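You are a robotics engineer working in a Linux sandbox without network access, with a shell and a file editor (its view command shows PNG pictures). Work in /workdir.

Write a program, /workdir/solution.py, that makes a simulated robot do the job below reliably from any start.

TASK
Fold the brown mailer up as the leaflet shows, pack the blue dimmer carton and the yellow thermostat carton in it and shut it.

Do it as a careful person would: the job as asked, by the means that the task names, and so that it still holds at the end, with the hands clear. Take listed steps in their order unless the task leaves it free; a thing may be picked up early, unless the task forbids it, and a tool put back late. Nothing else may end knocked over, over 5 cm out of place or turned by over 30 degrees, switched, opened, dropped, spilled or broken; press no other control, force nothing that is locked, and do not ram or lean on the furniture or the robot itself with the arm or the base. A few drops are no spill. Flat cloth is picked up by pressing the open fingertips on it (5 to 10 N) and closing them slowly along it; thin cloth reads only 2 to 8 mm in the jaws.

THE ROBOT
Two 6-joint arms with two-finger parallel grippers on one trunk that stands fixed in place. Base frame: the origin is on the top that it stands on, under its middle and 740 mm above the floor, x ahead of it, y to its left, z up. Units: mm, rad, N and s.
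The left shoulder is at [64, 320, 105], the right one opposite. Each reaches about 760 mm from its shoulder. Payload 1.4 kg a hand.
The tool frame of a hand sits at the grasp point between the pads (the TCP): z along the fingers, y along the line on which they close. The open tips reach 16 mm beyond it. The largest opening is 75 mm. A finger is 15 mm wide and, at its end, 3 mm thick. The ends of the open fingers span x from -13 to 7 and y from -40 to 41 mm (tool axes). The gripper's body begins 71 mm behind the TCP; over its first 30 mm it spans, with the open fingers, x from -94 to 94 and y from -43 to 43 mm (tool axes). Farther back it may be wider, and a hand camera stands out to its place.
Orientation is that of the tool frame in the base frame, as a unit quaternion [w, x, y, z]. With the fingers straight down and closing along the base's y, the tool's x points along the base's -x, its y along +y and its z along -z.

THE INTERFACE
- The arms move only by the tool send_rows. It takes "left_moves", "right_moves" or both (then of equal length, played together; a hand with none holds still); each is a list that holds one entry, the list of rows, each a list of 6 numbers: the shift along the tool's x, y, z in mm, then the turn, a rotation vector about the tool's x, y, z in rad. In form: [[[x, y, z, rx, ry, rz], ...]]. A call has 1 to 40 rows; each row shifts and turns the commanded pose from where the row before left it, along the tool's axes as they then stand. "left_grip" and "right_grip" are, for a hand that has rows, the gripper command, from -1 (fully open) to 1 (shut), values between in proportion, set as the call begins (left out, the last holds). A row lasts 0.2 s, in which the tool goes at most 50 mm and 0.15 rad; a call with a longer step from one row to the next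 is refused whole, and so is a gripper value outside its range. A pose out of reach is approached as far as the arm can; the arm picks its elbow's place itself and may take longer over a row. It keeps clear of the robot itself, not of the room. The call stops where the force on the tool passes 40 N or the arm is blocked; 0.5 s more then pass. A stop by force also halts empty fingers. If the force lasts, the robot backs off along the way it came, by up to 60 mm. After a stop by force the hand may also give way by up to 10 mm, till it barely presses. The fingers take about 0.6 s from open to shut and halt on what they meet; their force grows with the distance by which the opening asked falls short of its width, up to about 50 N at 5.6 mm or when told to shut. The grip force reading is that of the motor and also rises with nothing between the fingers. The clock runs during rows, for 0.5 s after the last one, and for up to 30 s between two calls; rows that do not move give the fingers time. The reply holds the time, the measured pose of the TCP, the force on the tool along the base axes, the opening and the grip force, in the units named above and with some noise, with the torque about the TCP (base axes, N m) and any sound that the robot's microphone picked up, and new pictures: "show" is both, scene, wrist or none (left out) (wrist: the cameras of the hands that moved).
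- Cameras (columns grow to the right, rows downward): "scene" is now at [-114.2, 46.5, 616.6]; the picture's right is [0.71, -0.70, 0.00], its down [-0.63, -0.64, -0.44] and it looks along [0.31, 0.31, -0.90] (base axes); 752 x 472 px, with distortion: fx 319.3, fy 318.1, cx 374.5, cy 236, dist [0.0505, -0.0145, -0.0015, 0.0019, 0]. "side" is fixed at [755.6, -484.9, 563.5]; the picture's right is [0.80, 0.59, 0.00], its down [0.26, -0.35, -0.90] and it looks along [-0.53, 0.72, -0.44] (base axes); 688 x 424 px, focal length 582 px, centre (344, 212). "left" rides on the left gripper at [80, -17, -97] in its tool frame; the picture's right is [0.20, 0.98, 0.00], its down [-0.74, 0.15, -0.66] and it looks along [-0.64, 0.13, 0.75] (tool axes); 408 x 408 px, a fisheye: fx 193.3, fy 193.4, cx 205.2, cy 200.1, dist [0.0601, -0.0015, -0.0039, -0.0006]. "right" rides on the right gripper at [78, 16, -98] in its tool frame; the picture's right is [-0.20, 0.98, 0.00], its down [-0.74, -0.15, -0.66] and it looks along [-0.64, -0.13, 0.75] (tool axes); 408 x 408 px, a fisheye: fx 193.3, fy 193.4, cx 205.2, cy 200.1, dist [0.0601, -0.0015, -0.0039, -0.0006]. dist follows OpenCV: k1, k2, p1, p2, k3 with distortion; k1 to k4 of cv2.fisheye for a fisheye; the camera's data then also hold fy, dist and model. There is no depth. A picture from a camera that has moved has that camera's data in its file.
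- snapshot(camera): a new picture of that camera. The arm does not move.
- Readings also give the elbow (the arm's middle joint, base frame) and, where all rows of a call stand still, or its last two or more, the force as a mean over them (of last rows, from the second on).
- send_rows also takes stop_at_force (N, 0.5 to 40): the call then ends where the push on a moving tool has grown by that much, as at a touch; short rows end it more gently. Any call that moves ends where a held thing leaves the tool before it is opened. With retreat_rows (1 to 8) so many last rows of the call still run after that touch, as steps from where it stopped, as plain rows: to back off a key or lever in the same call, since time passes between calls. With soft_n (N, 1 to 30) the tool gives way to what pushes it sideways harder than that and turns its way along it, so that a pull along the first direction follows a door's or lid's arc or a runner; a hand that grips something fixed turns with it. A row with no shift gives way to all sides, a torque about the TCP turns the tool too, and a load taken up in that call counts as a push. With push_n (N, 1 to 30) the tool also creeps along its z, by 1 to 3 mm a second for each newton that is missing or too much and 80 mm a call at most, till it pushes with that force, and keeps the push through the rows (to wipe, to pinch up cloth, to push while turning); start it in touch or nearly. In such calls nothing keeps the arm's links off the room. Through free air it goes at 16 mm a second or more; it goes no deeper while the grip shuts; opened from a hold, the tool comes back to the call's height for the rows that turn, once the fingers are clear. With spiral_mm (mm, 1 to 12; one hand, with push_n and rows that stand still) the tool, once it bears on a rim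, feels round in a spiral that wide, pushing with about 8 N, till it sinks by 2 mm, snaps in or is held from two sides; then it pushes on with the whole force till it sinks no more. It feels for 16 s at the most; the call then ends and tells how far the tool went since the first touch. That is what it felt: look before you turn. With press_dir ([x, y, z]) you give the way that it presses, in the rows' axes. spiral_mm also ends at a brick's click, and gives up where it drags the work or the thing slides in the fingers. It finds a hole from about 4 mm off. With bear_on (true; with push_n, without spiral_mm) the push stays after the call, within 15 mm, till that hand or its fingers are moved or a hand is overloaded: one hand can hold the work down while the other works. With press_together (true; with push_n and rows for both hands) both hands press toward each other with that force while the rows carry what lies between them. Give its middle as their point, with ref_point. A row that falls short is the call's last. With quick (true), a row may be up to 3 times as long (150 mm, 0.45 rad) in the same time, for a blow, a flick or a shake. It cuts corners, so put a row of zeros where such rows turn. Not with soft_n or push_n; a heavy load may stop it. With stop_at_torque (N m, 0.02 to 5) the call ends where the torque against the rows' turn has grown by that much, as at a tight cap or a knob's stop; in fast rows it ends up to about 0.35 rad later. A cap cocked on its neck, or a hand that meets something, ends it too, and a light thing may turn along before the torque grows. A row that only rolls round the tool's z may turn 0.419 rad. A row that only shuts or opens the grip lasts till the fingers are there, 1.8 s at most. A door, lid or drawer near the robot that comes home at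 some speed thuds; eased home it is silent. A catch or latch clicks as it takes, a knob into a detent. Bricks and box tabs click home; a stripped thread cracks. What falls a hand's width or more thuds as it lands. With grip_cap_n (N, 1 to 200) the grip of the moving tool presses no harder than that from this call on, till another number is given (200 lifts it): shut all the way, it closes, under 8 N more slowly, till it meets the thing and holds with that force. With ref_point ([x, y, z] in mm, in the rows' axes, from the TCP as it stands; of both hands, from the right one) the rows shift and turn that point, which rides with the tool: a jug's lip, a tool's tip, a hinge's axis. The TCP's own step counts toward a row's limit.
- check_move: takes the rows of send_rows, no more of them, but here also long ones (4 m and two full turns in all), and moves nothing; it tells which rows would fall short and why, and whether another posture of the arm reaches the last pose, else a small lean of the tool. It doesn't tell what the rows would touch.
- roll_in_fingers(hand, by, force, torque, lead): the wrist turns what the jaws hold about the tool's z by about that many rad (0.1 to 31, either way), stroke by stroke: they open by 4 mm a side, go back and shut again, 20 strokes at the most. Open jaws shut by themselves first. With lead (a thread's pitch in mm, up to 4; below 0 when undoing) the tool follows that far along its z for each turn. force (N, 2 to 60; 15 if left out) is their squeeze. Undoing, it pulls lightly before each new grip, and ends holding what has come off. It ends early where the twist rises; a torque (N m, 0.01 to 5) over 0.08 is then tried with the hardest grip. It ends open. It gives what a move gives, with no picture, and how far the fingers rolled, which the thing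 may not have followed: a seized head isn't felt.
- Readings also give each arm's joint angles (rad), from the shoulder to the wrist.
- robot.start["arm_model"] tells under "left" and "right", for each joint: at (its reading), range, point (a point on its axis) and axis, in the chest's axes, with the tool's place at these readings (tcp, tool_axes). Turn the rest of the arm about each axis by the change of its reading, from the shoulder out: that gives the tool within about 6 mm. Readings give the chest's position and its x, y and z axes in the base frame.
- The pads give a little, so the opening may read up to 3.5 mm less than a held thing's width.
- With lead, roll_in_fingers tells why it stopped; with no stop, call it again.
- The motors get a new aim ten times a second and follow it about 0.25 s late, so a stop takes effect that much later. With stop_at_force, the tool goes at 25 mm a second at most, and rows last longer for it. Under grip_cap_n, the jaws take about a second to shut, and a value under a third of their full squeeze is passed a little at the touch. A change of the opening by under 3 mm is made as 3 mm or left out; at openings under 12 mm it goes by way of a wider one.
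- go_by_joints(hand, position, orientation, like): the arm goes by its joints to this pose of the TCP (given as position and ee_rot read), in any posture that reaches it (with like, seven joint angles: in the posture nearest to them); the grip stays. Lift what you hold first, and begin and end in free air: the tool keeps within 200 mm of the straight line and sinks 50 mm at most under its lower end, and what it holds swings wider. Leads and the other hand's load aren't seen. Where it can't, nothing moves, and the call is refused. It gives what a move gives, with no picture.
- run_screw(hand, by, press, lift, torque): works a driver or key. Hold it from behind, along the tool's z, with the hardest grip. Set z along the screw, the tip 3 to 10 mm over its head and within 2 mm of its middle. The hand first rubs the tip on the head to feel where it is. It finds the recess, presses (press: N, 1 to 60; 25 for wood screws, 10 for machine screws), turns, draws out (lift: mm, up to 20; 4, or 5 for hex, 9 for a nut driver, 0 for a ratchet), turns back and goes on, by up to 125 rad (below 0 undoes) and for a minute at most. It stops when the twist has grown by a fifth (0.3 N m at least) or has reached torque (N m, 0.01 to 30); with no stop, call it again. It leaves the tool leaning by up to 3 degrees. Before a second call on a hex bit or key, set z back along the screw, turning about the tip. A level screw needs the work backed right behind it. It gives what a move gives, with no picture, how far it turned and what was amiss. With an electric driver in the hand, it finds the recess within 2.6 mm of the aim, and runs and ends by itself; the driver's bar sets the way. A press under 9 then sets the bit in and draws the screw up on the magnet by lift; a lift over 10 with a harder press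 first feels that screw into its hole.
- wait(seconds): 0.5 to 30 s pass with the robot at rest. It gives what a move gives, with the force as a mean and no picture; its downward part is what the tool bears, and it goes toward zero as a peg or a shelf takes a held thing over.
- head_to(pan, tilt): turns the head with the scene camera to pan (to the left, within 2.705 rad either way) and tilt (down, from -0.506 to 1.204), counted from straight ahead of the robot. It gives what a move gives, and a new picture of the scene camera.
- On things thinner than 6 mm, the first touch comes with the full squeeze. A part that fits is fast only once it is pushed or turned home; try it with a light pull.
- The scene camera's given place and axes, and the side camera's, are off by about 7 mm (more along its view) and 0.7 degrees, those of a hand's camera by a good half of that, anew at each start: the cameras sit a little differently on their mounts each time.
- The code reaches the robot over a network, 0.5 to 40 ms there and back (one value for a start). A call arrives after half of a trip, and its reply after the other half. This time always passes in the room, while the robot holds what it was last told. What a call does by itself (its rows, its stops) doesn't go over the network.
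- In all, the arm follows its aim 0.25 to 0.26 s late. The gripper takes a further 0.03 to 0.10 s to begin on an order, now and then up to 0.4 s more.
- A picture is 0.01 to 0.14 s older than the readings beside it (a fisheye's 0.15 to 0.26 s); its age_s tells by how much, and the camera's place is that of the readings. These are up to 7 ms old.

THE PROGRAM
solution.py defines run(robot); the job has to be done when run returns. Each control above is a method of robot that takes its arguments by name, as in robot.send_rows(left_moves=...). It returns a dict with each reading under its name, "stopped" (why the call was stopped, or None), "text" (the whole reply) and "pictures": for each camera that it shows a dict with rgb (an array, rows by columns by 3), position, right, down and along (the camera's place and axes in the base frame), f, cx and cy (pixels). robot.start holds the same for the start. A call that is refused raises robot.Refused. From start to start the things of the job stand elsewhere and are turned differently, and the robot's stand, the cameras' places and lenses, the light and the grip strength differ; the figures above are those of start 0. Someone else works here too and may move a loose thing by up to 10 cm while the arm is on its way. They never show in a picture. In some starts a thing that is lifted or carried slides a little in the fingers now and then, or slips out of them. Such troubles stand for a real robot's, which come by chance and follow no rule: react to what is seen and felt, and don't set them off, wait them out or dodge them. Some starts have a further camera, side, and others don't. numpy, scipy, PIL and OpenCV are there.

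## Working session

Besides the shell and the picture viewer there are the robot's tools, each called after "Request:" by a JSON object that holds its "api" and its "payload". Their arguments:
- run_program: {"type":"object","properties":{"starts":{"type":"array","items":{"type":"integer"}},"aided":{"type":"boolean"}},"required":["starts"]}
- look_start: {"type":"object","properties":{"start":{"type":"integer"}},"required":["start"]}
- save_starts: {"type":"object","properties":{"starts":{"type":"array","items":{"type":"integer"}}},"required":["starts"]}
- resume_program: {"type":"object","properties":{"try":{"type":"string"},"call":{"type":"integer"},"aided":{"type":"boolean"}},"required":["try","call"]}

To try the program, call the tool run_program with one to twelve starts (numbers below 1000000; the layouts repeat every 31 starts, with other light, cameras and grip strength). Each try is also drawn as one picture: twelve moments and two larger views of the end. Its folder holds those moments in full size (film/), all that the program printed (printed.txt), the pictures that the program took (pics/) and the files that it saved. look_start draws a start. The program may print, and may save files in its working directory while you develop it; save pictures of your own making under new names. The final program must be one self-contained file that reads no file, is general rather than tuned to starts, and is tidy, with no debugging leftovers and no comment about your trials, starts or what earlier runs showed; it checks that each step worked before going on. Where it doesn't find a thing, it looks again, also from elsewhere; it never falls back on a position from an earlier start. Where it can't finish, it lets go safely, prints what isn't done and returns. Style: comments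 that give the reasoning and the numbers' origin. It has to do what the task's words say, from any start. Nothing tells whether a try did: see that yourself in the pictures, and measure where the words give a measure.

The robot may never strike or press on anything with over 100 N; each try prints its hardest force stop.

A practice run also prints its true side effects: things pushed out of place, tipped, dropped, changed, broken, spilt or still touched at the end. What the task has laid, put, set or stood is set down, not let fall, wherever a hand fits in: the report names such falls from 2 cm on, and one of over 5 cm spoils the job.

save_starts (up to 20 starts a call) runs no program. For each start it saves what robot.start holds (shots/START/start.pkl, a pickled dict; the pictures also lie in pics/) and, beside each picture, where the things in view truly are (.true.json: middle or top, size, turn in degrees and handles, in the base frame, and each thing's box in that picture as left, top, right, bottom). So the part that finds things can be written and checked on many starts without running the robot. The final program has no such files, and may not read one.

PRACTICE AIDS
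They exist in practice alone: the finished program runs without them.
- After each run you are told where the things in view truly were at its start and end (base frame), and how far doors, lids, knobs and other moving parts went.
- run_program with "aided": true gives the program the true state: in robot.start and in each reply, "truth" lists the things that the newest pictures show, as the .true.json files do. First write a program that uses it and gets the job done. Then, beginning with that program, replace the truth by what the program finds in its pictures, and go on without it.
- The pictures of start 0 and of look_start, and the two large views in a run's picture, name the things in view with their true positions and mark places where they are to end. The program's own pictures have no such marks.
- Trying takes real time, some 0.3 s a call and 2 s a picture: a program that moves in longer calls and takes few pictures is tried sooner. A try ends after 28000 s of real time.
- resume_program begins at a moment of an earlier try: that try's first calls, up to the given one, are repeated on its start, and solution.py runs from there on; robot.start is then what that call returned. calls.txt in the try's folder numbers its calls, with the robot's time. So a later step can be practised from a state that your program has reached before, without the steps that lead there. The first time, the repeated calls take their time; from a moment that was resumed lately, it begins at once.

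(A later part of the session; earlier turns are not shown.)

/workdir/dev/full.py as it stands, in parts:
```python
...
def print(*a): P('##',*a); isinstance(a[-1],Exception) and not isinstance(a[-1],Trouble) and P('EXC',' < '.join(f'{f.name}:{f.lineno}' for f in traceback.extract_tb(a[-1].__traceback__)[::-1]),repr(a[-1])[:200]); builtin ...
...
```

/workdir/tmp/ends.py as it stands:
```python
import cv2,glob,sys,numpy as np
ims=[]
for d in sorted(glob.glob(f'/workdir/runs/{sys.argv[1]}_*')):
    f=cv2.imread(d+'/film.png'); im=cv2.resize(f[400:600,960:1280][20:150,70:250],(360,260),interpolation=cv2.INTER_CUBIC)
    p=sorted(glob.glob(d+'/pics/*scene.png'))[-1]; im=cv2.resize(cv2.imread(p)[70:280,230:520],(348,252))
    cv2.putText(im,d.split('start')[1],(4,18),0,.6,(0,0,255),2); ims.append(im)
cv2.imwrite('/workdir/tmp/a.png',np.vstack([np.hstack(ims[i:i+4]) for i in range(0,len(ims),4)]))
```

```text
truly, at the start (base frame, mm): brown mailer middle [200.0, -86.0, 2.0], turned 121.0 degrees; blue dimmer carton middle [177.0, 238.0, 19.0], turned -86.0 degrees; brown mailer inside top [197.0, -88.0, 3.0], turned 121.0 degrees; yellow thermostat carton middle [267.0, 244.0, 17.0], turned -86.0 degrees; brown mailer left inner wall middle [300.0, -253.0, 2.0], turned to 0.0 degrees (shut 90.0, open 0.0); brown mailer left wall top middle [282.0, -223.0, 2.0], turned to 0.0 degrees (shut 90.0, open 0.0); brown mailer left front ear middle [336.0, -140.0, 2.0], turned to -0.0 degrees (shut 90.0, open 0.0); brown mailer left outer wall middle [264.0, -194.0, 2.0], turned to -0.0 degrees (shut 90.0, open 0.0); order board middle [220.0, 241.0, 4.0], turned -86.0 degrees; brown mailer left back ear middle [183.0, -232.0, 2.0], turned to 0.0 degrees (shut 90.0, open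 0.0); brown mailer front wall middle [278.0, -40.0, 2.0], turned to 0.0 degrees (shut 90.0, open 0.0); brown mailer right front ear middle [218.0, 59.0, 2.0], turned to -0.0 degrees (shut 90.0, open 0.0); brown mailer left lid wing middle [99.0, -269.0, 2.0], turned to 0.0 degrees (shut 90.0, open 0.0); brown mailer back wall middle [122.0, -132.0, 2.0], turned to -0.0 degrees (shut 90.0, open 0.0); brown mailer right inner wall middle [101.0, 81.0, 2.0], turned to 0.0 degrees (shut 90.0, open 0.0); brown mailer right wall top middle [119.0, 51.0, 2.0], turned to 0.0 degrees (shut 90.0, open 0.0)
truly, at the end (base frame, mm): brown mailer middle [308.0, 17.0, 2.0], turned -90.0 degrees; blue dimmer carton middle [313.0, -14.0, 14.0], turned -1.0 degrees; brown mailer inside top [312.0, 17.0, 3.0], turned -90.0 degrees; yellow thermostat carton middle [311.0, 51.0, 12.0], turned -1.0 degrees; order board middle [220.0, 241.0, 4.0], turned -86.0 degrees; brown mailer left wall top middle [307.0, 107.0, 65.0], turned to 83.9 degrees (shut 90.0, open 0.0); brown mailer left front ear middle [274.0, 107.0, 32.0], turned to 89.5 degrees (shut 90.0, open 0.0); brown mailer left outer wall middle [307.0, 110.0, 33.0], turned to 89.6 degrees (shut 90.0, open 0.0); brown mailer left inner wall middle [307.0, 103.0, 34.0], turned to 95.4 degrees (shut 90.0, open 0.0); brown mailer left back ear middle [339.0, 107.0, 31.0], turned to 89.5 degrees (shut 90.0, open 0.0); brown mailer left lid wing middle [308.0, 94.0, 39.0], turned to 101.0 degrees (shut 90.0, open 0.0); brown mailer right wall top middle [308.0, -73.0, 65.0], turned to 86.1 degrees (shut 90.0, open 0.0); brown mailer right front ear middle [275.0, -74.0, 32.0], turned to 89.5 degrees (shut 90.0, open 0.0); brown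 mailer right outer wall middle [308.0, -77.0, 33.0], turned to 89.6 degrees (shut 90.0, open 0.0); brown mailer right inner wall middle [308.0, -70.0, 34.0], turned to 93.2 degrees (shut 90.0, open 0.0); brown mailer right back ear middle [340.0, -73.0, 31.0], turned to 89.5 degrees (shut 90.0, open 0.0)
truly, parts that move: brown mailer left inner wall turns from 90 (shut) to 0 (open) degrees: 0 at the start, 0 to 109.6 on the way, 95.4 at the end; brown mailer left wall top turns from 90 (shut) to 0 (open) degrees: 0 at the start, -3 to 109.1 on the way, 83.9 at the end; brown mailer left front ear turns from 90 (shut) to 0 (open) degrees: -0 at the start, -46.1 to 147.8 on the way, 89.5 at the end; brown mailer left outer wall turns from 90 (shut) to 0 (open) degrees: -0 at the start, -0.1 to 90.4 on the way, 89.6 at the end; brown mailer left back ear turns from 90 (shut) to 0 (open) degrees: 0 at the start, -73.4 to 148.8 on the way, 89.5 at the end; brown mailer front wall turns from 90 (shut) to 0 (open) degrees: 0 at the start, 0 to 151.5 on the way, 89.3 at the end; brown mailer right front ear turns from 90 (shut) to 0 (open) degrees: -0 at the start, -46.1 to 152 on the way, 89.5 at the end; brown mailer left lid wing turns from 90 (shut) to 0 (open) degrees: 0 at the start, -1.5 to 172 on the way, 101 at the end
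Backing off: the fingers missed the inner wall
Once more: crease the left side wall
Backing off: a hand fell short of its way
Once more: pack the blue dimmer carton
The mailer is folded, packed and shut.

start 221: the program ran to its end; ended at 1236 s after 513 calls; force stops 0; side effects: none; picture: runs/102_start221/film.png
truly, at the start (base frame, mm): brown mailer middle [177.0, -83.0, 2.0], turned 110.0 degrees; blue dimmer carton middle [276.0, 244.0, 19.0], turned 122.0 degrees; brown mailer inside top [173.0, -84.0, 3.0], turned 110.0 degrees; yellow thermostat carton middle [200.0, 197.0, 17.0], turned 122.0 degrees; brown mailer left inner wall middle [242.0, -265.0, 2.0], turned to 0.0 degrees (shut 90.0, open 0.0); brown mailer left front ear middle [300.0, -162.0, 2.0], turned to -0.0 degrees (shut 90.0, open 0.0); order board middle [240.0, 221.0, 4.0], turned 122.0 degrees; brown mailer left wall top middle [230.0, -233.0, 2.0], turned to 0.0 degrees (shut 90.0, open 0.0); brown mailer left outer wall middle [218.0, -200.0, 2.0], turned to -0.0 degrees (shut 90.0, open 0.0); brown mailer left back ear middle [132.0, -222.0, 2.0], turned to 0.0 degrees (shut 90.0, open 0.0); brown mailer front wall middle [262.0, -52.0, 2.0], turned to 0.0 degrees (shut 90.0, open 0.0); brown mailer right front ear middle [222.0, 57.0, 2.0], turned to -0.0 degrees (shut 90.0, open 0.0); brown mailer right inner wall middle [112.0, 100.0, 2.0], turned to 0.0 degrees (shut 90.0, open 0.0); brown mailer right wall top middle [123.0, 68.0, 2.0], turned to 0.0 degrees (shut 90.0, open 0.0); brown mailer back wall middle [91.0, -113.0, 2.0], turned to -0.0 degrees (shut 90.0, open 0.0); brown mailer left lid wing middle [42.0, -242.0, 2.0], turned to 0.0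 degrees (shut 90.0, open 0.0)
truly, at the end (base frame, mm): brown mailer middle [310.0, 18.0, 2.0], turned -92.0 degrees; blue dimmer carton middle [311.0, -12.0, 14.0], turned 178.0 degrees; brown mailer inside top [314.0, 18.0, 3.0], turned -92.0 degrees; yellow thermostat carton middle [308.0, 56.0, 12.0], turned -4.0 degrees; order board middle [240.0, 223.0, 4.0], turned 122.0 degrees; brown mailer left front ear middle [279.0, 109.0, 32.0], turned to 89.5 degrees (shut 90.0, open 0.0); brown mailer left wall top middle [313.0, 108.0, 65.0], turned to 86.8 degrees (shut 90.0, open 0.0); brown mailer left outer wall middle [313.0, 111.0, 33.0], turned to 89.6 degrees (shut 90.0, open 0.0); brown mailer left inner wall middle [312.0, 104.0, 34.0], turned to 92.5 degrees (shut 90.0, open 0.0); brown mailer left lid wing middle [313.0, 95.0, 39.0], turned to 100.9 degrees (shut 90.0, open 0.0); brown mailer left back ear middle [345.0, 107.0, 31.0], turned to 89.5 degrees (shut 90.0, open 0.0); brown mailer right wall top middle [307.0, -72.0, 65.0], turned to 86.5 degrees (shut 90.0, open 0.0); brown mailer right front ear middle [274.0, -71.0, 32.0], turned to 89.5 degrees (shut 90.0, open 0.0); brown mailer right outer wall middle [307.0, -76.0, 33.0], turned to 89.6 degrees (shut 90.0, open 0.0); brown mailer right inner wall middle [307.0, -69.0, 34.0], turned to 92.8 degrees (shut 90.0, open 0.0); brown mailer right back ear middle [339.0, -73.0, 31.0], turned to 89.5 degrees (shut 90.0, open 0.0)
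truly, parts that move: brown mailer left inner wall turns from 90 (shut) to 0 (open) degrees: 0 at the start, 0 to 102.2 on the way, 92.5 at the end; brown mailer left front ear turns from 90 (shut) to 0 (open) degrees: -0 at the start, -51.6 to 151.1 on the way, 89.5 at the end; brown mailer left wall top turns from 90 (shut) to 0 (open) degrees: 0 at the start, -2.9 to 110.9 on the way, 86.8 at the end; brown mailer left outer wall turns from 90 (shut) to 0 (open) degrees: -0 at the start, -0.1 to 90 on the way, 89.6 at the end; brown mailer left back ear turns from 90 (shut) to 0 (open) degrees: 0 at the start, -73.3 to 144.8 on the way, 89.5 at the end; brown mailer front wall turns from 90 (shut) to 0 (open) degrees: 0 at the start, 0 to 153.1 on the way, 89.2 at the end; brown mailer right front ear turns from 90 (shut) to 0 (open) degrees: -0 at the start, -51.6 to 152.4 on the way, 89.5 at the end; brown mailer right inner wall turns from 90 (shut) to 0 (open) degrees: 0 at the start, 0 to 107.1 on the way, 92.8 at the end
The mailer is folded, packed and shut.

start 222: the program ran to its end; ended at 1199 s after 514 calls; force stops 0; side effects: none; picture: runs/102_start222/film.png
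truly, at the start (base frame, mm): brown mailer middle [211.0, 176.0, 2.0], turned 97.0 degrees; blue dimmer carton middle [249.0, 595.0, 19.0], turned 123.0 degrees; brown mailer inside top [207.0, 175.0, 3.0], turned 97.0 degrees; yellow thermostat carton middle [173.0, 546.0, 17.0], turned 123.0 degrees; brown mailer right front ear middle [284.0, 302.0, 2.0], turned to -0.0 degrees (shut 90.0, open 0.0); brown mailer front wall middle [300.0, 187.0, 2.0], turned to 0.0 degrees (shut 90.0, open 0.0); brown mailer right outer wall middle [195.0, 300.0, 2.0], turned to -0.0 degrees (shut 90.0, open 0.0); brown mailer right wall top middle [191.0, 335.0, 2.0], turned to 0.0 degrees (shut 90.0, open 0.0); brown mailer right inner wall middle [186.0, 369.0, 2.0], turned to 0.0 degrees (shut 90.0, open 0.0); brown mailer left front ear middle [314.0, 72.0, 2.0], turned to -0.0 degrees (shut 90.0, open 0.0); brown mailer right back ear middle [108.0, 280.0, 2.0], turned to 0.0 degrees (shut 90.0, open 0.0); brown mailer left outer wall middle [226.0, 52.0, 2.0], turned to -0.0 degrees (shut 90.0, open 0.0); brown mailer back wall middle [121.0, 165.0, 2.0], turned to -0.0 degrees (shut 90.0, open 0.0); brown mailer left wall top middle [231.0, 17.0, 2.0], turned to 0.0 degrees (shut 90.0, open 0.0); brown mailer left inner wall middle [235.0, -17.0, 2.0], turned to 0.0 degrees (shut 90.0, open 0.0); order board middle [212.0, 571.0, 4.0], turned 123.0 degrees
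truly, at the end (base frame, mm): brown mailer middle [311.0, 14.0, 2.0], turned -89.0 degrees; blue dimmer carton middle [305.0, -16.0, 14.0], turned 1.0 degrees; brown mailer inside top [315.0, 14.0, 3.0], turned -89.0 degrees; yellow thermostat carton middle [303.0, 49.0, 12.0], turned 4.0 degrees; order board middle [212.0, 572.0, 4.0], turned 123.0 degrees; brown mailer left wall top middle [310.0, 104.0, 65.0], turned to 87.4 degrees (shut 90.0, open 0.0); brown mailer left front ear middle [277.0, 104.0, 32.0], turned to 89.5 degrees (shut 90.0, open 0.0); brown mailer left outer wall middle [310.0, 107.0, 33.0], turned to 89.6 degrees (shut 90.0, open 0.0); brown mailer left inner wall middle [310.0, 100.0, 34.0], turned to 92.0 degrees (shut 90.0, open 0.0); brown mailer left back ear middle [343.0, 104.0, 31.0], turned to 89.5 degrees (shut 90.0, open 0.0); brown mailer left lid wing middle [311.0, 92.0, 39.0], turned to 100.9 degrees (shut 90.0, open 0.0); brown mailer right wall top middle [312.0, -76.0, 65.0], turned to 83.4 degrees (shut 90.0, open 0.0); brown mailer right outer wall middle [312.0, -80.0, 33.0], turned to 89.6 degrees (shut 90.0, open 0.0); brown mailer right inner wall middle [312.0, -72.0, 34.0], turned to 95.9 degrees (shut 90.0, open 0.0); brown mailer right back ear middle [344.0, -76.0, 31.0], turned to 89.5 degrees (shut 90.0, open 0.0); brown mailer right lid wing middle [313.0, -63.0, 39.0], turned to 103.0 degrees (shut 90.0, open 0.0)
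truly, parts that move: brown mailer right front ear turns from 90 (shut) to 0 (open) degrees: -0 at the start, -58.2 to 152.4 on the way, 89.5 at the end; brown mailer front wall turns from 90 (shut) to 0 (open) degrees: 0 at the start, 0 to 155.1 on the way, 89.3 at the end; brown mailer right outer wall turns from 90 (shut) to 0 (open) degrees: -0 at the start, -0.1 to 90.4 on the way, 89.6 at the end; brown mailer right wall top turns from 90 (shut) to 0 (open) degrees: 0 at the start, -2.6 to 118.4 on the way, 83.4 at the end; brown mailer right inner wall turns from 90 (shut) to 0 (open) degrees: 0 at the start, 0 to 110.2 on the way, 95.9 at the end; brown mailer left front ear turns from 90 (shut) to 0 (open) degrees: -0 at the start, -58.2 to 151.4 on the way, 89.5 at the end; brown mailer right back ear turns from 90 (shut) to 0 (open) degrees: 0 at the start, -74.8 to 144.2 on the way, 89.5 at the end; brown mailer left outer wall turns from 90 (shut) to 0 (open) degrees: -0 at the start, -0.1 to 90.3 on the way, 89.6 at the end
The mailer is folded, packed and shut.

start 223: the program ran to its end; ended at 1204 s after 508 calls; force stops 0; side effects: none; picture: runs/102_start223/film.png
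truly, at the start (base frame, mm): brown mailer middle [277.0, 204.0, 2.0], turned 112.0 degrees; blue dimmer carton middle [164.0, 552.0, 19.0], turned 72.0 degrees; brown mailer inside top [273.0, 203.0, 3.0], turned 112.0 degrees; yellow thermostat carton middle [78.0, 579.0, 17.0], turned 72.0 degrees; brown mailer front wall middle [360.0, 238.0, 2.0], turned to 0.0 degrees (shut 90.0, open 0.0); brown mailer right front ear middle [316.0, 345.0, 2.0], turned to -0.0 degrees (shut 90.0, open 0.0); brown mailer left front ear middle [403.0, 130.0, 2.0], turned to -0.0 degrees (shut 90.0, open 0.0); brown mailer right outer wall middle [230.0, 320.0, 2.0], turned to -0.0 degrees (shut 90.0, open 0.0); brown mailer right wall top middle [217.0, 353.0, 2.0], turned to 0.0 degrees (shut 90.0, open 0.0); brown mailer right inner wall middle [204.0, 384.0, 2.0], turned to 0.0 degrees (shut 90.0, open 0.0); brown mailer left outer wall middle [323.0, 88.0, 2.0], turned to -0.0 degrees (shut 90.0, open 0.0); brown mailer back wall middle [192.0, 170.0, 2.0], turned to -0.0 degrees (shut 90.0, open 0.0); brown mailer left wall top middle [336.0, 56.0, 2.0], turned to 0.0 degrees (shut 90.0, open 0.0); brown mailer right back ear middle [150.0, 279.0, 2.0], turned to 0.0 degrees (shut 90.0, open 0.0); brown mailer left inner wall middle [349.0, 24.0, 2.0], turned to 0.0 degrees (shut 90.0, open 0.0); brown mailer left back ear middle [237.0, 63.0, 2.0], turned to 0.0 degrees (shut 90.0, open 0.0)
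truly, at the end (base frame, mm): brown mailer middle [308.0, 30.0, 2.0], turned -88.0 degrees; blue dimmer carton middle [318.0, 3.0, 14.0], turned 2.0 degrees; brown mailer inside top [312.0, 30.0, 3.0], turned -88.0 degrees; yellow thermostat carton middle [317.0, 69.0, 12.0], turned 2.0 degrees; order board middle [125.0, 583.0, 4.0], turned 71.0 degrees; brown mailer left wall top middle [305.0, 120.0, 65.0], turned to 84.5 degrees (shut 90.0, open 0.0); brown mailer left front ear middle [272.0, 119.0, 32.0], turned to 89.5 degrees (shut 90.0, open 0.0); brown mailer left outer wall middle [305.0, 124.0, 33.0], turned to 89.6 degrees (shut 90.0, open 0.0); brown mailer left inner wall middle [305.0, 116.0, 34.0], turned to 94.8 degrees (shut 90.0, open 0.0); brown mailer left back ear middle [337.0, 121.0, 31.0], turned to 89.5 degrees (shut 90.0, open 0.0); brown mailer left lid wing middle [306.0, 108.0, 39.0], turned to 100.8 degrees (shut 90.0, open 0.0); brown mailer right front ear middle [278.0, -61.0, 32.0], turned to 89.5 degrees (shut 90.0, open 0.0); brown mailer right wall top middle [311.0, -60.0, 64.0], turned to 93.3 degrees (shut 90.0, open 0.0); brown mailer right outer wall middle [311.0, -63.0, 33.0], turned to 89.6 degrees (shut 90.0, open 0.0); brown mailer right inner wall middle [311.0, -56.0, 33.0], turned to 86.0 degrees (shut 90.0, open 0.0); brown mailer right back ear middle [343.0, -59.0, 31.0], turned to 89.5 degrees (shut 90.0, open 0.0)
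truly, parts that move: brown mailer front wall turns from 90 (shut) to 0 (open) degrees: 0 at the start, 0 to 146.1 on the way, 89.3 at the end; brown mailer right front ear turns from 90 (shut) to 0 (open) degrees: -0 at the start, -26.9 to 151.1 on the way, 89.5 at the end; brown mailer left front ear turns from 90 (shut) to 0 (open) degrees: -0 at the start, -26.9 to 147.4 on the way, 89.5 at the end; brown mailer right outer wall turns from 90 (shut) to 0 (open) degrees: -0 at the start, -0.1 to 90.4 on the way, 89.6 at the end; brown mailer right wall top turns from 90 (shut) to 0 (open) degrees: 0 at the start, -2.2 to 121.6 on the way, 93.3 at the end; brown mailer right inner wall turns from 90 (shut) to 0 (open) degrees: 0 at the start, 0 to 110.8 on the way, 86 at the end; brown mailer left outer wall turns from 90 (shut) to 0 (open) degrees: -0 at the start, -0 to 90.4 on the way, 89.6 at the end; brown mailer back wall turns from 90 (shut) to 0 (open) degrees: -0 at the start, -0 to 161 on the way, 91 at the end
Backing off: the fingers missed the inner wall
Once more: crease the left side wall
The mailer is folded, packed and shut.
```

```bash
cd /workdir; python3 tmp/ends.py 102; python3 -c "
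from PIL import Image; print(Image.open('tmp/a.png').size)"
```

```text
(1392, 756)
```

View /workdir/tmp/a.png

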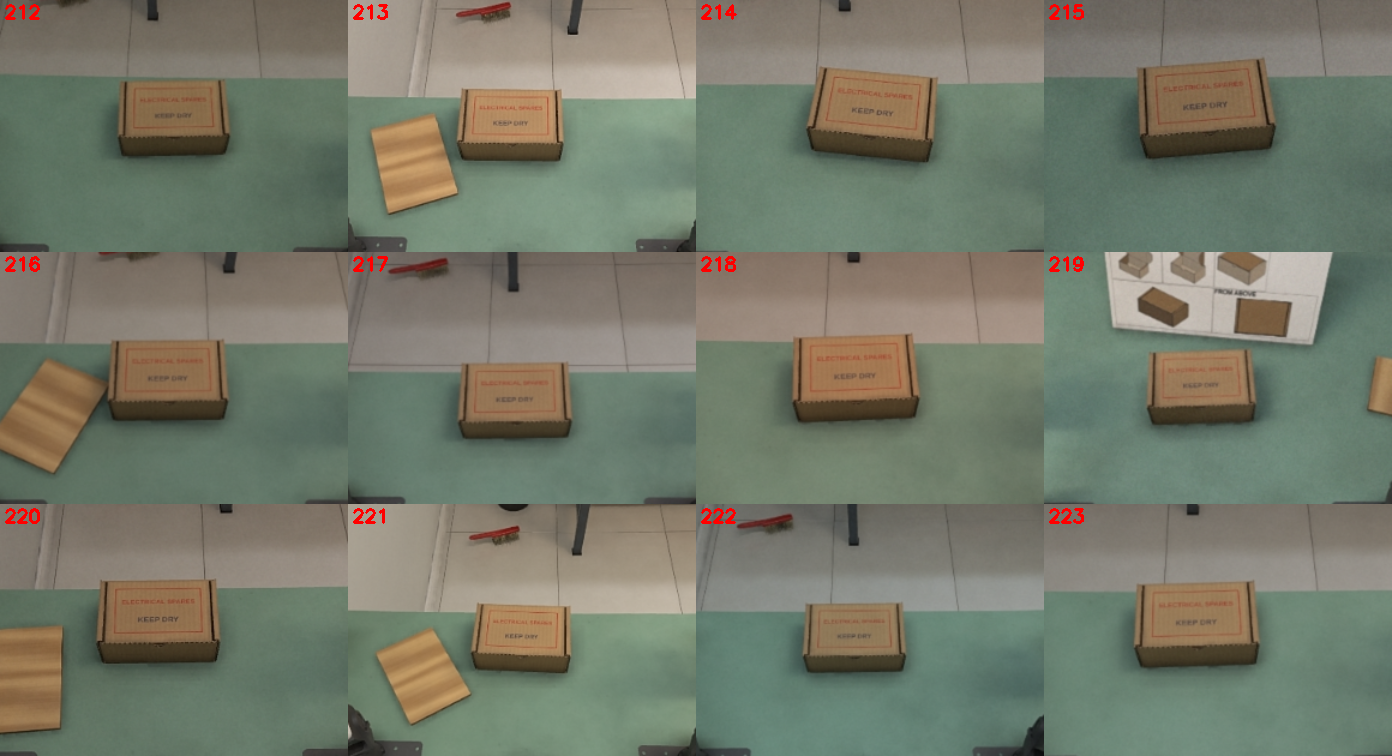

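```bash
cd /workdir; cmp solution.py tmp/solution_102.py && echo same; grep -n -i -E "truth|open\(|pickle|trial|layout|debug|earlier|\.save|imwrite|practice|\bstarts\b|\bruns?\b" solution.py | cut -c1-170; grep -n "print(" solution.py | cut -c1-150; sed -n 1,60p solution.py
```

```text
same
150:    """Balls (x, y, z, radius) that wrap the whole arm: fingers, the plate that they run on, motor, camera, links."""
386:    stands square to the robot runs along it."""
681:            # The print is white, and in places runs nearly from edge to edge.
1044:        # they would run into their limits. Such a row is split up along the joints' own way.
2035:    def is_open(self, mailer):
2395:            while step := next((step for step in stage if step.is_open(self.mailer)), None):
2396:                self.left_to_do = [step.name for step in stage if step.needed and step.is_open(self.mailer)]
2421:def run(robot):
2278:        print('Backing off:', trouble)
2401:                    print('Once more:', step.name)
2418:        print('Not done:', '; '.join(self.left_to_do))
2425:        print('The mailer is folded, packed and shut.')
"""Folds the mailer, packs the two cartons in it and shuts it.

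The flat blank is found with the head's camera, and is the target on which the cameras and the arms' joints are calibrated.
The mailer is modelled as hinged panels. Each of the leaflet's steps is rehearsed on that model, and the mailer is moved to
where the arms have room for it. Afterwards the model is fitted to a new picture, which tells whether the step has worked
or has to be done again.

Card springs back: a crease comes to rest at about 0.6 of the angle that it was bent to, so folds are taken well past square.
The arms are soft, so a force is made by commanding a pose beyond the contact, and the readings tell how far a hand has got.
Waypoints follow from the sizes of the panels and of the gripper; their forces are what the creases take, with a few newtons
to spare for the joints' friction.

Lengths are in mm and forces in N. Yaws and joint angles are in radians; creases and the hands' attitudes in degrees.
"""

import re
from contextlib import contextmanager, suppress
from functools import partial
from itertools import islice, product

import cv2
import numpy as np
from scipy.ndimage import map_coordinates
from scipy.optimize import least_squares, minimize
from scipy.spatial import cKDTree
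from scipy.spatial.distance import cdist

RAD = np.pi / 180
UP = np.array([0., 0., 1.])


class Trouble(Exception):
    """A step could not be done; the text says which."""


# ------------------------------------------------------------------ geometry

def vec(*a):
    return np.array(a, float)


def unit(v):
    return np.asarray(v, float) / np.linalg.norm(v)


def rot(w):
    return cv2.Rodrigues(np.array(w, float))[0]


def rot_z(a):
    return rot([0, 0, a])


def rotvec(R):
    v = vec(R[2, 1] - R[1, 2], R[0, 2] - R[2, 0], R[1, 0] - R[0, 1]) / 2
    s, c = np.linalg.norm(v), (np.trace(R) - 1) / 2
    if c < -.9:
        return cv2.Rodrigues(R)[0][:, 0]
    return v * (np.arctan2(s, c) / s if s > 1e-9 else 1)
```

Request:
{"api": "run_program", "payload": {"starts": [224,225,226,227,228,229,230,231,232,233,234,235]}}

```text
start 224: the program ran to its end; ended at 1227 s after 522 calls; force stops 0; side effects: none; picture: runs/103_start224/film.png
truly, at the start (base frame, mm): brown mailer middle [251.0, 238.0, 2.0], turned 75.0 degrees; blue dimmer carton middle [264.0, 589.0, 19.0], turned 120.0 degrees; brown mailer inside top [247.0, 239.0, 3.0], turned 75.0 degrees; yellow thermostat carton middle [186.0, 544.0, 17.0], turned 120.0 degrees; brown mailer right front ear middle [368.0, 326.0, 2.0], turned to -0.0 degrees (shut 90.0, open 0.0); brown mailer front wall middle [338.0, 214.0, 2.0], turned to 0.0 degrees (shut 90.0, open 0.0); brown mailer right outer wall middle [284.0, 358.0, 2.0], turned to -0.0 degrees (shut 90.0, open 0.0); brown mailer right wall top middle [294.0, 392.0, 2.0], turned to 0.0 degrees (shut 90.0, open 0.0); brown mailer right inner wall middle [303.0, 425.0, 2.0], turned to 0.0 degrees (shut 90.0, open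 0.0); brown mailer left front ear middle [306.0, 102.0, 2.0], turned to -0.0 degrees (shut 90.0, open 0.0); brown mailer right back ear middle [196.0, 374.0, 2.0], turned to 0.0 degrees (shut 90.0, open 0.0); brown mailer back wall middle [164.0, 262.0, 2.0], turned to -0.0 degrees (shut 90.0, open 0.0); brown mailer left outer wall middle [218.0, 117.0, 2.0], turned to -0.0 degrees (shut 90.0, open 0.0); brown mailer left wall top middle [208.0, 84.0, 2.0], turned to 0.0 degrees (shut 90.0, open 0.0); brown mailer left back ear middle [134.0, 150.0, 2.0], turned to 0.0 degrees (shut 90.0, open 0.0); brown mailer right lid wing middle [105.0, 387.0, 2.0], turned to 0.0 degrees (shut 90.0, open 0.0)
truly, at the end (base frame, mm): brown mailer middle [315.0, 10.0, 2.0], turned -88.0 degrees; blue dimmer carton middle [317.0, -17.0, 14.0], turned 2.0 degrees; brown mailer inside top [319.0, 10.0, 3.0], turned -88.0 degrees; yellow thermostat carton middle [313.0, 46.0, 12.0], turned 2.0 degrees; order board middle [229.0, 570.0, 4.0], turned 120.0 degrees; brown mailer left wall top middle [311.0, 100.0, 65.0], turned to 84.1 degrees (shut 90.0, open 0.0); brown mailer left front ear middle [278.0, 99.0, 32.0], turned to 89.5 degrees (shut 90.0, open 0.0); brown mailer left outer wall middle [311.0, 103.0, 33.0], turned to 89.6 degrees (shut 90.0, open 0.0); brown mailer left inner wall middle [311.0, 96.0, 34.0], turned to 95.2 degrees (shut 90.0, open 0.0); brown mailer left back ear middle [343.0, 101.0, 31.0], turned to 89.5 degrees (shut 90.0, open 0.0); brown mailer left lid wing middle [313.0, 88.0, 39.0], turned to 101.0 degrees (shut 90.0, open 0.0); brown mailer right front ear middle [286.0, -81.0, 32.0], turned to 89.5 degrees (shut 90.0, open 0.0); brown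 mailer right wall top middle [319.0, -80.0, 65.0], turned to 83.1 degrees (shut 90.0, open 0.0); brown mailer right outer wall middle [319.0, -83.0, 33.0], turned to 89.6 degrees (shut 90.0, open 0.0); brown mailer right inner wall middle [319.0, -76.0, 34.0], turned to 96.2 degrees (shut 90.0, open 0.0); brown mailer right lid wing middle [319.0, -67.0, 39.0], turned to 103.1 degrees (shut 90.0, open 0.0)
truly, parts that move: brown mailer right front ear turns from 90 (shut) to 0 (open) degrees: -0 at the start, -68.5 to 152.2 on the way, 89.5 at the end; brown mailer front wall turns from 90 (shut) to 0 (open) degrees: 0 at the start, 0 to 159.5 on the way, 89.4 at the end; brown mailer right outer wall turns from 90 (shut) to 0 (open) degrees: -0 at the start, -0.1 to 90.4 on the way, 89.6 at the end; brown mailer right wall top turns from 90 (shut) to 0 (open) degrees: 0 at the start, -1.2 to 126.4 on the way, 83.1 at the end; brown mailer right inner wall turns from 90 (shut) to 0 (open) degrees: 0 at the start, -0.3 to 109.5 on the way, 96.2 at the end; brown mailer left front ear turns from 90 (shut) to 0 (open) degrees: -0 at the start, -72.8 to 155.2 on the way, 89.5 at the end; brown mailer right back ear turns from 90 (shut) to 0 (open) degrees: 0 at the start, -74.9 to 147.5 on the way, 89.5 at the end; brown mailer back wall turns from 90 (shut) to 0 (open) degrees: -0 at the start, -0.1 to 161.7 on the way, 91 at the end
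The mailer is folded, packed and shut.

start 225: the program ran to its end; ended at 1186 s after 507 calls; force stops 0; side effects: none; picture: runs/103_start225/film.png
truly, at the start (base frame, mm): brown mailer middle [219.0, 135.0, 2.0], turned 94.0 degrees; blue dimmer carton middle [252.0, 468.0, 19.0], turned 48.0 degrees; brown mailer inside top [215.0, 135.0, 3.0], turned 94.0 degrees; yellow thermostat carton middle [185.0, 528.0, 17.0], turned 48.0 degrees; order board middle [220.0, 497.0, 4.0], turned 48.0 degrees; brown mailer left inner wall middle [233.0, -59.0, 2.0], turned to 0.0 degrees (shut 90.0, open 0.0); brown mailer left wall top middle [230.0, -25.0, 2.0], turned to 0.0 degrees (shut 90.0, open 0.0); brown mailer left front ear middle [316.0, 25.0, 2.0], turned to -0.0 degrees (shut 90.0, open 0.0); brown mailer left outer wall middle [228.0, 10.0, 2.0], turned to -0.0 degrees (shut 90.0, open 0.0); brown mailer right inner wall middle [205.0, 328.0, 2.0], turned to 0.0 degrees (shut 90.0, open 0.0); brown mailer right wall top middle [207.0, 294.0, 2.0], turned to 0.0 degrees (shut 90.0, open 0.0); brown mailer left back ear middle [138.0, 12.0, 2.0], turned to 0.0 degrees (shut 90.0, open 0.0); brown mailer right back ear middle [122.0, 244.0, 2.0], turned to 0.0 degrees (shut 90.0, open 0.0); brown mailer right outer wall middle [210.0, 259.0, 2.0], turned to -0.0 degrees (shut 90.0, open 0.0)
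truly, at the end (base frame, mm): brown mailer middle [311.0, 17.0, 2.0], turned -90.0 degrees; blue dimmer carton middle [321.0, -11.0, 14.0], turned 1.0 degrees; brown mailer inside top [315.0, 17.0, 3.0], turned -90.0 degrees; yellow thermostat carton middle [314.0, 53.0, 12.0], turned 4.0 degrees; order board middle [230.0, 511.0, 4.0], turned 48.0 degrees; brown mailer left wall top middle [311.0, 108.0, 65.0], turned to 85.7 degrees (shut 90.0, open 0.0); brown mailer left front ear middle [278.0, 107.0, 32.0], turned to 89.5 degrees (shut 90.0, open 0.0); brown mailer left outer wall middle [311.0, 111.0, 33.0], turned to 89.6 degrees (shut 90.0, open 0.0); brown mailer left inner wall middle [311.0, 104.0, 34.0], turned to 93.7 degrees (shut 90.0, open 0.0); brown mailer left back ear middle [343.0, 107.0, 31.0], turned to 89.5 degrees (shut 90.0, open 0.0); brown mailer right wall top middle [311.0, -73.0, 65.0], turned to 85.8 degrees (shut 90.0, open 0.0); brown mailer right front ear middle [278.0, -73.0, 32.0], turned to 89.5 degrees (shut 90.0, open 0.0); brown mailer right outer wall middle [311.0, -76.0, 33.0], turned to 89.6 degrees (shut 90.0, open 0.0); brown mailer right inner wall middle [311.0, -69.0, 34.0], turned to 93.6 degrees (shut 90.0, open 0.0); brown mailer right back ear middle [343.0, -73.0, 31.0], turned to 89.5 degrees (shut 90.0, open 0.0); brown mailer right lid wing middle [312.0, -59.0, 39.0], turned to 103.0 degrees (shut 90.0, open 0.0)
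truly, parts that move: brown mailer left inner wall turns from 90 (shut) to 0 (open) degrees: 0 at the start, 0 to 109.3 on the way, 93.7 at the end; brown mailer left wall top turns from 90 (shut) to 0 (open) degrees: 0 at the start, -2.8 to 124.7 on the way, 85.7 at the end; brown mailer left front ear turns from 90 (shut) to 0 (open) degrees: -0 at the start, -32.2 to 149.5 on the way, 89.5 at the end; brown mailer left outer wall turns from 90 (shut) to 0 (open) degrees: -0 at the start, -0.1 to 90.4 on the way, 89.6 at the end; brown mailer right inner wall turns from 90 (shut) to 0 (open) degrees: 0 at the start, 0 to 110.8 on the way, 93.6 at the end; brown mailer right wall top turns from 90 (shut) to 0 (open) degrees: 0 at the start, -1.9 to 126 on the way, 85.8 at the end; brown mailer left back ear turns from 90 (shut) to 0 (open) degrees: 0 at the start, -74.3 to 154.8 on the way, 89.5 at the end; brown mailer right back ear turns from 90 (shut) to 0 (open) degrees: 0 at the start, -74.3 to 144.8 on the way, 89.5 at the end
The mailer is folded, packed and shut.

start 226: the program ran to its end; ended at 1237 s after 517 calls; force stops 0; side effects: none; picture: runs/103_start226/film.png
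truly, at the start (base frame, mm): brown mailer middle [236.0, 184.0, 2.0], turned 98.0 degrees; blue dimmer carton middle [89.0, 546.0, 19.0], turned -162.0 degrees; brown mailer inside top [232.0, 183.0, 3.0], turned 98.0 degrees; yellow thermostat carton middle [116.0, 460.0, 17.0], turned -162.0 degrees; brown mailer right front ear middle [307.0, 312.0, 2.0], turned to -0.0 degrees (shut 90.0, open 0.0); brown mailer front wall middle [326.0, 197.0, 2.0], turned to 0.0 degrees (shut 90.0, open 0.0); brown mailer right outer wall middle [218.0, 307.0, 2.0], turned to -0.0 degrees (shut 90.0, open 0.0); brown mailer right wall top middle [213.0, 342.0, 2.0], turned to 0.0 degrees (shut 90.0, open 0.0); brown mailer right inner wall middle [208.0, 376.0, 2.0], turned to 0.0 degrees (shut 90.0, open 0.0); brown mailer left front ear middle [342.0, 82.0, 2.0], turned to -0.0 degrees (shut 90.0, open 0.0); brown mailer right back ear middle [131.0, 285.0, 2.0], turned to 0.0 degrees (shut 90.0, open 0.0); brown mailer left outer wall middle [255.0, 60.0, 2.0], turned to -0.0 degrees (shut 90.0, open 0.0); brown mailer back wall middle [147.0, 170.0, 2.0], turned to -0.0 degrees (shut 90.0, open 0.0); brown mailer left wall top middle [260.0, 26.0, 2.0], turned to 0.0 degrees (shut 90.0, open 0.0); brown mailer left inner wall middle [265.0, -8.0, 2.0], turned to 0.0 degrees (shut 90.0, open 0.0); brown mailer left back ear middle [165.0, 56.0, 2.0], turned to 0.0 degrees (shut 90.0, open 0.0)
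truly, at the end (base frame, mm): brown mailer middle [337.0, 19.0, 2.0], turned -91.0 degrees; brown mailer inside top [341.0, 19.0, 3.0], turned -91.0 degrees; yellow thermostat carton middle [336.0, 54.0, 12.0], turned -178.0 degrees; order board middle [103.0, 510.0, 4.0], turned -162.0 degrees; brown mailer left front ear middle [305.0, 109.0, 32.0], turned to 89.5 degrees (shut 90.0, open 0.0); brown mailer left wall top middle [338.0, 109.0, 65.0], turned to 84.2 degrees (shut 90.0, open 0.0); brown mailer left outer wall middle [338.0, 112.0, 33.0], turned to 89.6 degrees (shut 90.0, open 0.0); brown mailer left inner wall middle [338.0, 105.0, 34.0], turned to 95.2 degrees (shut 90.0, open 0.0); brown mailer left lid wing middle [339.0, 96.0, 39.0], turned to 101.1 degrees (shut 90.0, open 0.0); brown mailer left back ear middle [370.0, 109.0, 31.0], turned to 89.5 degrees (shut 90.0, open 0.0); brown mailer right front ear middle [303.0, -71.0, 32.0], turned to 89.5 degrees (shut 90.0, open 0.0); brown mailer right wall top middle [337.0, -71.0, 65.0], turned to 83.2 degrees (shut 90.0, open 0.0); brown mailer right outer wall middle [337.0, -75.0, 33.0], turned to 89.6 degrees (shut 90.0, open 0.0); brown mailer right inner wall middle [337.0, -67.0, 34.0], turned to 96.1 degrees (shut 90.0, open 0.0); brown mailer right back ear middle [369.0, -72.0, 31.0], turned to 89.5 degrees (shut 90.0, open 0.0); brown mailer front wall middle [278.0, 19.0, 33.0], turned to 89.2 degrees (shut 90.0, open 0.0)
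truly, parts that move: brown mailer right front ear turns from 90 (shut) to 0 (open) degrees: -0 at the start, -44.8 to 149.5 on the way, 89.5 at the end; brown mailer front wall turns from 90 (shut) to 0 (open) degrees: 0 at the start, 0 to 151.1 on the way, 89.2 at the end; brown mailer right outer wall turns from 90 (shut) to 0 (open) degrees: -0 at the start, -0.1 to 90.4 on the way, 89.6 at the end; brown mailer right wall top turns from 90 (shut) to 0 (open) degrees: 0 at the start, -2.8 to 119.8 on the way, 83.2 at the end; brown mailer right inner wall turns from 90 (shut) to 0 (open) degrees: 0 at the start, 0 to 103.3 on the way, 96.1 at the end; brown mailer left front ear turns from 90 (shut) to 0 (open) degrees: -0 at the start, -44.8 to 148.7 on the way, 89.5 at the end; brown mailer right back ear turns from 90 (shut) to 0 (open) degrees: 0 at the start, -72.8 to 142.9 on the way, 89.5 at the end; brown mailer left outer wall turns from 90 (shut) to 0 (open) degrees: -0 at the start, -0.1 to 90.4 on the way, 89.6 at the end
Backing off: the fingers missed the inner wall
Once more: crease the left side wall
The mailer is folded, packed and shut.

start 227: the program ran to its end; ended at 1247 s after 529 calls; force stops 0; side effects: none; picture: runs/103_start227/film.png
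truly, at the start (base frame, mm): brown mailer middle [235.0, 169.0, 2.0], turned 83.0 degrees; blue dimmer carton middle [28.0, 545.0, 19.0], turned -61.0 degrees; brown mailer inside top [231.0, 170.0, 3.0], turned 83.0 degrees; yellow thermostat carton middle [106.0, 589.0, 17.0], turned -61.0 degrees; brown mailer right front ear middle [338.0, 273.0, 2.0], turned to -0.0 degrees (shut 90.0, open 0.0); brown mailer right wall top middle [255.0, 328.0, 2.0], turned to 0.0 degrees (shut 90.0, open 0.0); brown mailer right outer wall middle [251.0, 293.0, 2.0], turned to -0.0 degrees (shut 90.0, open 0.0); brown mailer right inner wall middle [260.0, 362.0, 2.0], turned to 0.0 degrees (shut 90.0, open 0.0); brown mailer front wall middle [324.0, 158.0, 2.0], turned to 0.0 degrees (shut 90.0, open 0.0); brown mailer right back ear middle [161.0, 296.0, 2.0], turned to 0.0 degrees (shut 90.0, open 0.0); brown mailer left front ear middle [308.0, 43.0, 2.0], turned to -0.0 degrees (shut 90.0, open 0.0); brown mailer back wall middle [145.0, 181.0, 2.0], turned to -0.0 degrees (shut 90.0, open 0.0); brown mailer left outer wall middle [219.0, 45.0, 2.0], turned to -0.0 degrees (shut 90.0, open 0.0); brown mailer right lid wing middle [70.0, 297.0, 2.0], turned to 0.0 degrees (shut 90.0, open 0.0); brown mailer left inner wall middle [210.0, -23.0, 2.0], turned to 0.0 degrees (shut 90.0, open 0.0); brown mailer left wall top middle [214.0, 11.0, 2.0], turned to 0.0 degrees (shut 90.0, open 0.0)
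truly, at the end (base frame, mm): brown mailer middle [319.0, 12.0, 2.0], turned -85.0 degrees; blue dimmer carton middle [324.0, -20.0, 14.0], turned -175.0 degrees; brown mailer inside top [323.0, 12.0, 3.0], turned -85.0 degrees; yellow thermostat carton middle [313.0, 47.0, 12.0], turned -176.0 degrees; order board middle [61.0, 575.0, 4.0], turned -62.0 degrees; brown mailer left wall top middle [312.0, 102.0, 65.0], turned to 82.0 degrees (shut 90.0, open 0.0); brown mailer left front ear middle [279.0, 99.0, 32.0], turned to 89.5 degrees (shut 90.0, open 0.0); brown mailer left outer wall middle [312.0, 105.0, 33.0], turned to 89.6 degrees (shut 90.0, open 0.0); brown mailer left inner wall middle [312.0, 98.0, 34.0], turned to 97.3 degrees (shut 90.0, open 0.0); brown mailer left back ear middle [344.0, 104.0, 31.0], turned to 89.5 degrees (shut 90.0, open 0.0); brown mailer left lid wing middle [314.0, 90.0, 39.0], turned to 100.7 degrees (shut 90.0, open 0.0); brown mailer right wall top middle [326.0, -78.0, 65.0], turned to 86.1 degrees (shut 90.0, open 0.0); brown mailer right outer wall middle [327.0, -81.0, 33.0], turned to 89.6 degrees (shut 90.0, open 0.0); brown mailer right inner wall middle [326.0, -74.0, 34.0], turned to 93.2 degrees (shut 90.0, open 0.0); brown mailer right back ear middle [358.0, -75.0, 31.0], turned to 89.5 degrees (shut 90.0, open 0.0); brown mailer lid middle [319.0, 12.0, 62.0], turned to 91.2 degrees (shut 90.0, open 0.0)
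truly, parts that move: brown mailer right front ear turns from 90 (shut) to 0 (open) degrees: -0 at the start, -72.2 to 150.8 on the way, 89.5 at the end; brown mailer right wall top turns from 90 (shut) to 0 (open) degrees: 0 at the start, -1.7 to 120.8 on the way, 86.1 at the end; brown mailer right outer wall turns from 90 (shut) to 0 (open) degrees: -0 at the start, -0.1 to 90.4 on the way, 89.6 at the end; brown mailer right inner wall turns from 90 (shut) to 0 (open) degrees: 0 at the start, 0 to 107.5 on the way, 93.2 at the end; brown mailer front wall turns from 90 (shut) to 0 (open) degrees: 0 at the start, 0 to 159.3 on the way, 89.2 at the end; brown mailer right back ear turns from 90 (shut) to 0 (open) degrees: 0 at the start, -71.6 to 145 on the way, 89.5 at the end; brown mailer left front ear turns from 90 (shut) to 0 (open) degrees: -0 at the start, -72.2 to 154.8 on the way, 89.5 at the end; brown mailer back wall turns from 90 (shut) to 0 (open) degrees: -0 at the start, -0 to 160.8 on the way, 91.1 at the end
Backing off: stopped in row 4 (left hand): the held thing left the tool; the commanded pose is now the measured one
Once more: pack the blue dimmer carton
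The mailer is folded, packed and shut.

start 228: the program ran to its end; ended at 1191 s after 500 calls; force stops 0; side effects: none; picture: runs/103_start228/film.png
truly, at the start (base frame, mm): brown mailer middle [239.0, 215.0, 2.0], turned 95.0 degrees; blue dimmer carton middle [122.0, 601.0, 19.0], turned 165.0 degrees; brown mailer inside top [235.0, 215.0, 3.0], turned 95.0 degrees; yellow thermostat carton middle [98.0, 514.0, 17.0], turned 165.0 degrees; brown mailer right front ear middle [318.0, 338.0, 2.0], turned to -0.0 degrees (shut 90.0, open 0.0); brown mailer front wall middle [329.0, 223.0, 2.0], turned to 0.0 degrees (shut 90.0, open 0.0); brown mailer right outer wall middle [228.0, 340.0, 2.0], turned to -0.0 degrees (shut 90.0, open 0.0); brown mailer right wall top middle [225.0, 374.0, 2.0], turned to 0.0 degrees (shut 90.0, open 0.0); brown mailer left front ear middle [338.0, 107.0, 2.0], turned to -0.0 degrees (shut 90.0, open 0.0); brown mailer right inner wall middle [222.0, 408.0, 2.0], turned to 0.0 degrees (shut 90.0, open 0.0); brown mailer left outer wall middle [249.0, 90.0, 2.0], turned to -0.0 degrees (shut 90.0, open 0.0); brown mailer right back ear middle [140.0, 323.0, 2.0], turned to 0.0 degrees (shut 90.0, open 0.0); brown mailer back wall middle [148.0, 207.0, 2.0], turned to -0.0 degrees (shut 90.0, open 0.0); brown mailer left wall top middle [252.0, 56.0, 2.0], turned to 0.0 degrees (shut 90.0, open 0.0); brown mailer left inner wall middle [255.0, 22.0, 2.0], turned to 0.0 degrees (shut 90.0, open 0.0); brown mailer left back ear middle [160.0, 92.0, 2.0], turned to 0.0 degrees (shut 90.0, open 0.0)
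truly, at the end (base frame, mm): brown mailer middle [262.0, 17.0, 2.0], turned -87.0 degrees; brown mailer inside top [266.0, 17.0, 3.0], turned -87.0 degrees; yellow thermostat carton middle [253.0, 55.0, 12.0], turned 2.0 degrees; order board middle [110.0, 559.0, 4.0], turned 165.0 degrees; brown mailer left wall top middle [258.0, 107.0, 65.0], turned to 82.6 degrees (shut 90.0, open 0.0); brown mailer left outer wall middle [258.0, 110.0, 33.0], turned to 89.6 degrees (shut 90.0, open 0.0); brown mailer left front ear middle [225.0, 105.0, 32.0], turned to 89.5 degrees (shut 90.0, open 0.0); brown mailer left inner wall middle [259.0, 103.0, 34.0], turned to 96.7 degrees (shut 90.0, open 0.0); brown mailer left back ear middle [291.0, 108.0, 31.0], turned to 89.5 degrees (shut 90.0, open 0.0); brown mailer right wall top middle [266.0, -73.0, 64.0], turned to 92.0 degrees (shut 90.0, open 0.0); brown mailer right outer wall middle [267.0, -77.0, 33.0], turned to 89.6 degrees (shut 90.0, open 0.0); brown mailer right front ear middle [234.0, -75.0, 32.0], turned to 89.5 degrees (shut 90.0, open 0.0); brown mailer right inner wall middle [266.0, -70.0, 33.0], turned to 87.4 degrees (shut 90.0, open 0.0); brown mailer right back ear middle [299.0, -72.0, 31.0], turned to 89.5 degrees (shut 90.0, open 0.0); brown mailer right lid wing middle [267.0, -60.0, 39.0], turned to 103.0 degrees (shut 90.0, open 0.0); brown mailer lid middle [263.0, 17.0, 62.0], turned to 91.4 degrees (shut 90.0, open 0.0)
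truly, parts that move: brown mailer right front ear turns from 90 (shut) to 0 (open) degrees: -0 at the start, -70.4 to 154 on the way, 89.5 at the end; brown mailer front wall turns from 90 (shut) to 0 (open) degrees: 0 at the start, 0 to 159.4 on the way, 89.5 at the end; brown mailer right outer wall turns from 90 (shut) to 0 (open) degrees: -0 at the start, -1.5 to 90.4 on the way, 89.6 at the end; brown mailer right wall top turns from 90 (shut) to 0 (open) degrees: 0 at the start, -2.1 to 123.2 on the way, 92 at the end; brown mailer left front ear turns from 90 (shut) to 0 (open) degrees: -0 at the start, -72.5 to 152.5 on the way, 89.5 at the end; brown mailer right inner wall turns from 90 (shut) to 0 (open) degrees: 0 at the start, 0 to 109.6 on the way, 87.4 at the end; brown mailer left outer wall turns from 90 (shut) to 0 (open) degrees: -0 at the start, -0.1 to 90.2 on the way, 89.6 at the end; brown mailer right back ear turns from 90 (shut) to 0 (open) degrees: 0 at the start, -74.7 to 148.8 on the way, 89.5 at the end
The mailer is folded, packed and shut.

start 229: the program ran to its end; ended at 1354 s after 549 calls; force stops 0; side effects: none; picture: runs/103_start229/film.png
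truly, at the start (base frame, mm): brown mailer middle [190.0, -124.0, 2.0], turned 121.0 degrees; blue dimmer carton middle [252.0, 165.0, 19.0], turned 22.0 degrees; brown mailer inside top [187.0, -126.0, 3.0], turned 121.0 degrees; yellow thermostat carton middle [218.0, 248.0, 17.0], turned 22.0 degrees; brown mailer left inner wall middle [290.0, -291.0, 2.0], turned to 0.0 degrees (shut 90.0, open 0.0); brown mailer left wall top middle [272.0, -262.0, 2.0], turned to 0.0 degrees (shut 90.0, open 0.0); brown mailer left front ear middle [326.0, -178.0, 2.0], turned to -0.0 degrees (shut 90.0, open 0.0); brown mailer left outer wall middle [254.0, -232.0, 2.0], turned to -0.0 degrees (shut 90.0, open 0.0); order board middle [236.0, 205.0, 4.0], turned 22.0 degrees; brown mailer left back ear middle [173.0, -270.0, 2.0], turned to 0.0 degrees (shut 90.0, open 0.0); brown mailer front wall middle [268.0, -78.0, 2.0], turned to 0.0 degrees (shut 90.0, open 0.0); brown mailer left lid wing middle [90.0, -307.0, 2.0], turned to 0.0 degrees (shut 90.0, open 0.0); brown mailer back wall middle [112.0, -171.0, 2.0], turned to -0.0 degrees (shut 90.0, open 0.0); brown mailer right front ear middle [207.0, 21.0, 2.0], turned to -0.0 degrees (shut 90.0, open 0.0); brown mailer lid middle [36.0, -217.0, 2.0], turned to -0.0 degrees (shut 90.0, open 0.0); brown mailer right outer wall middle [126.0, -17.0, 2.0], turned to -0.0 degrees (shut 90.0, open 0.0)
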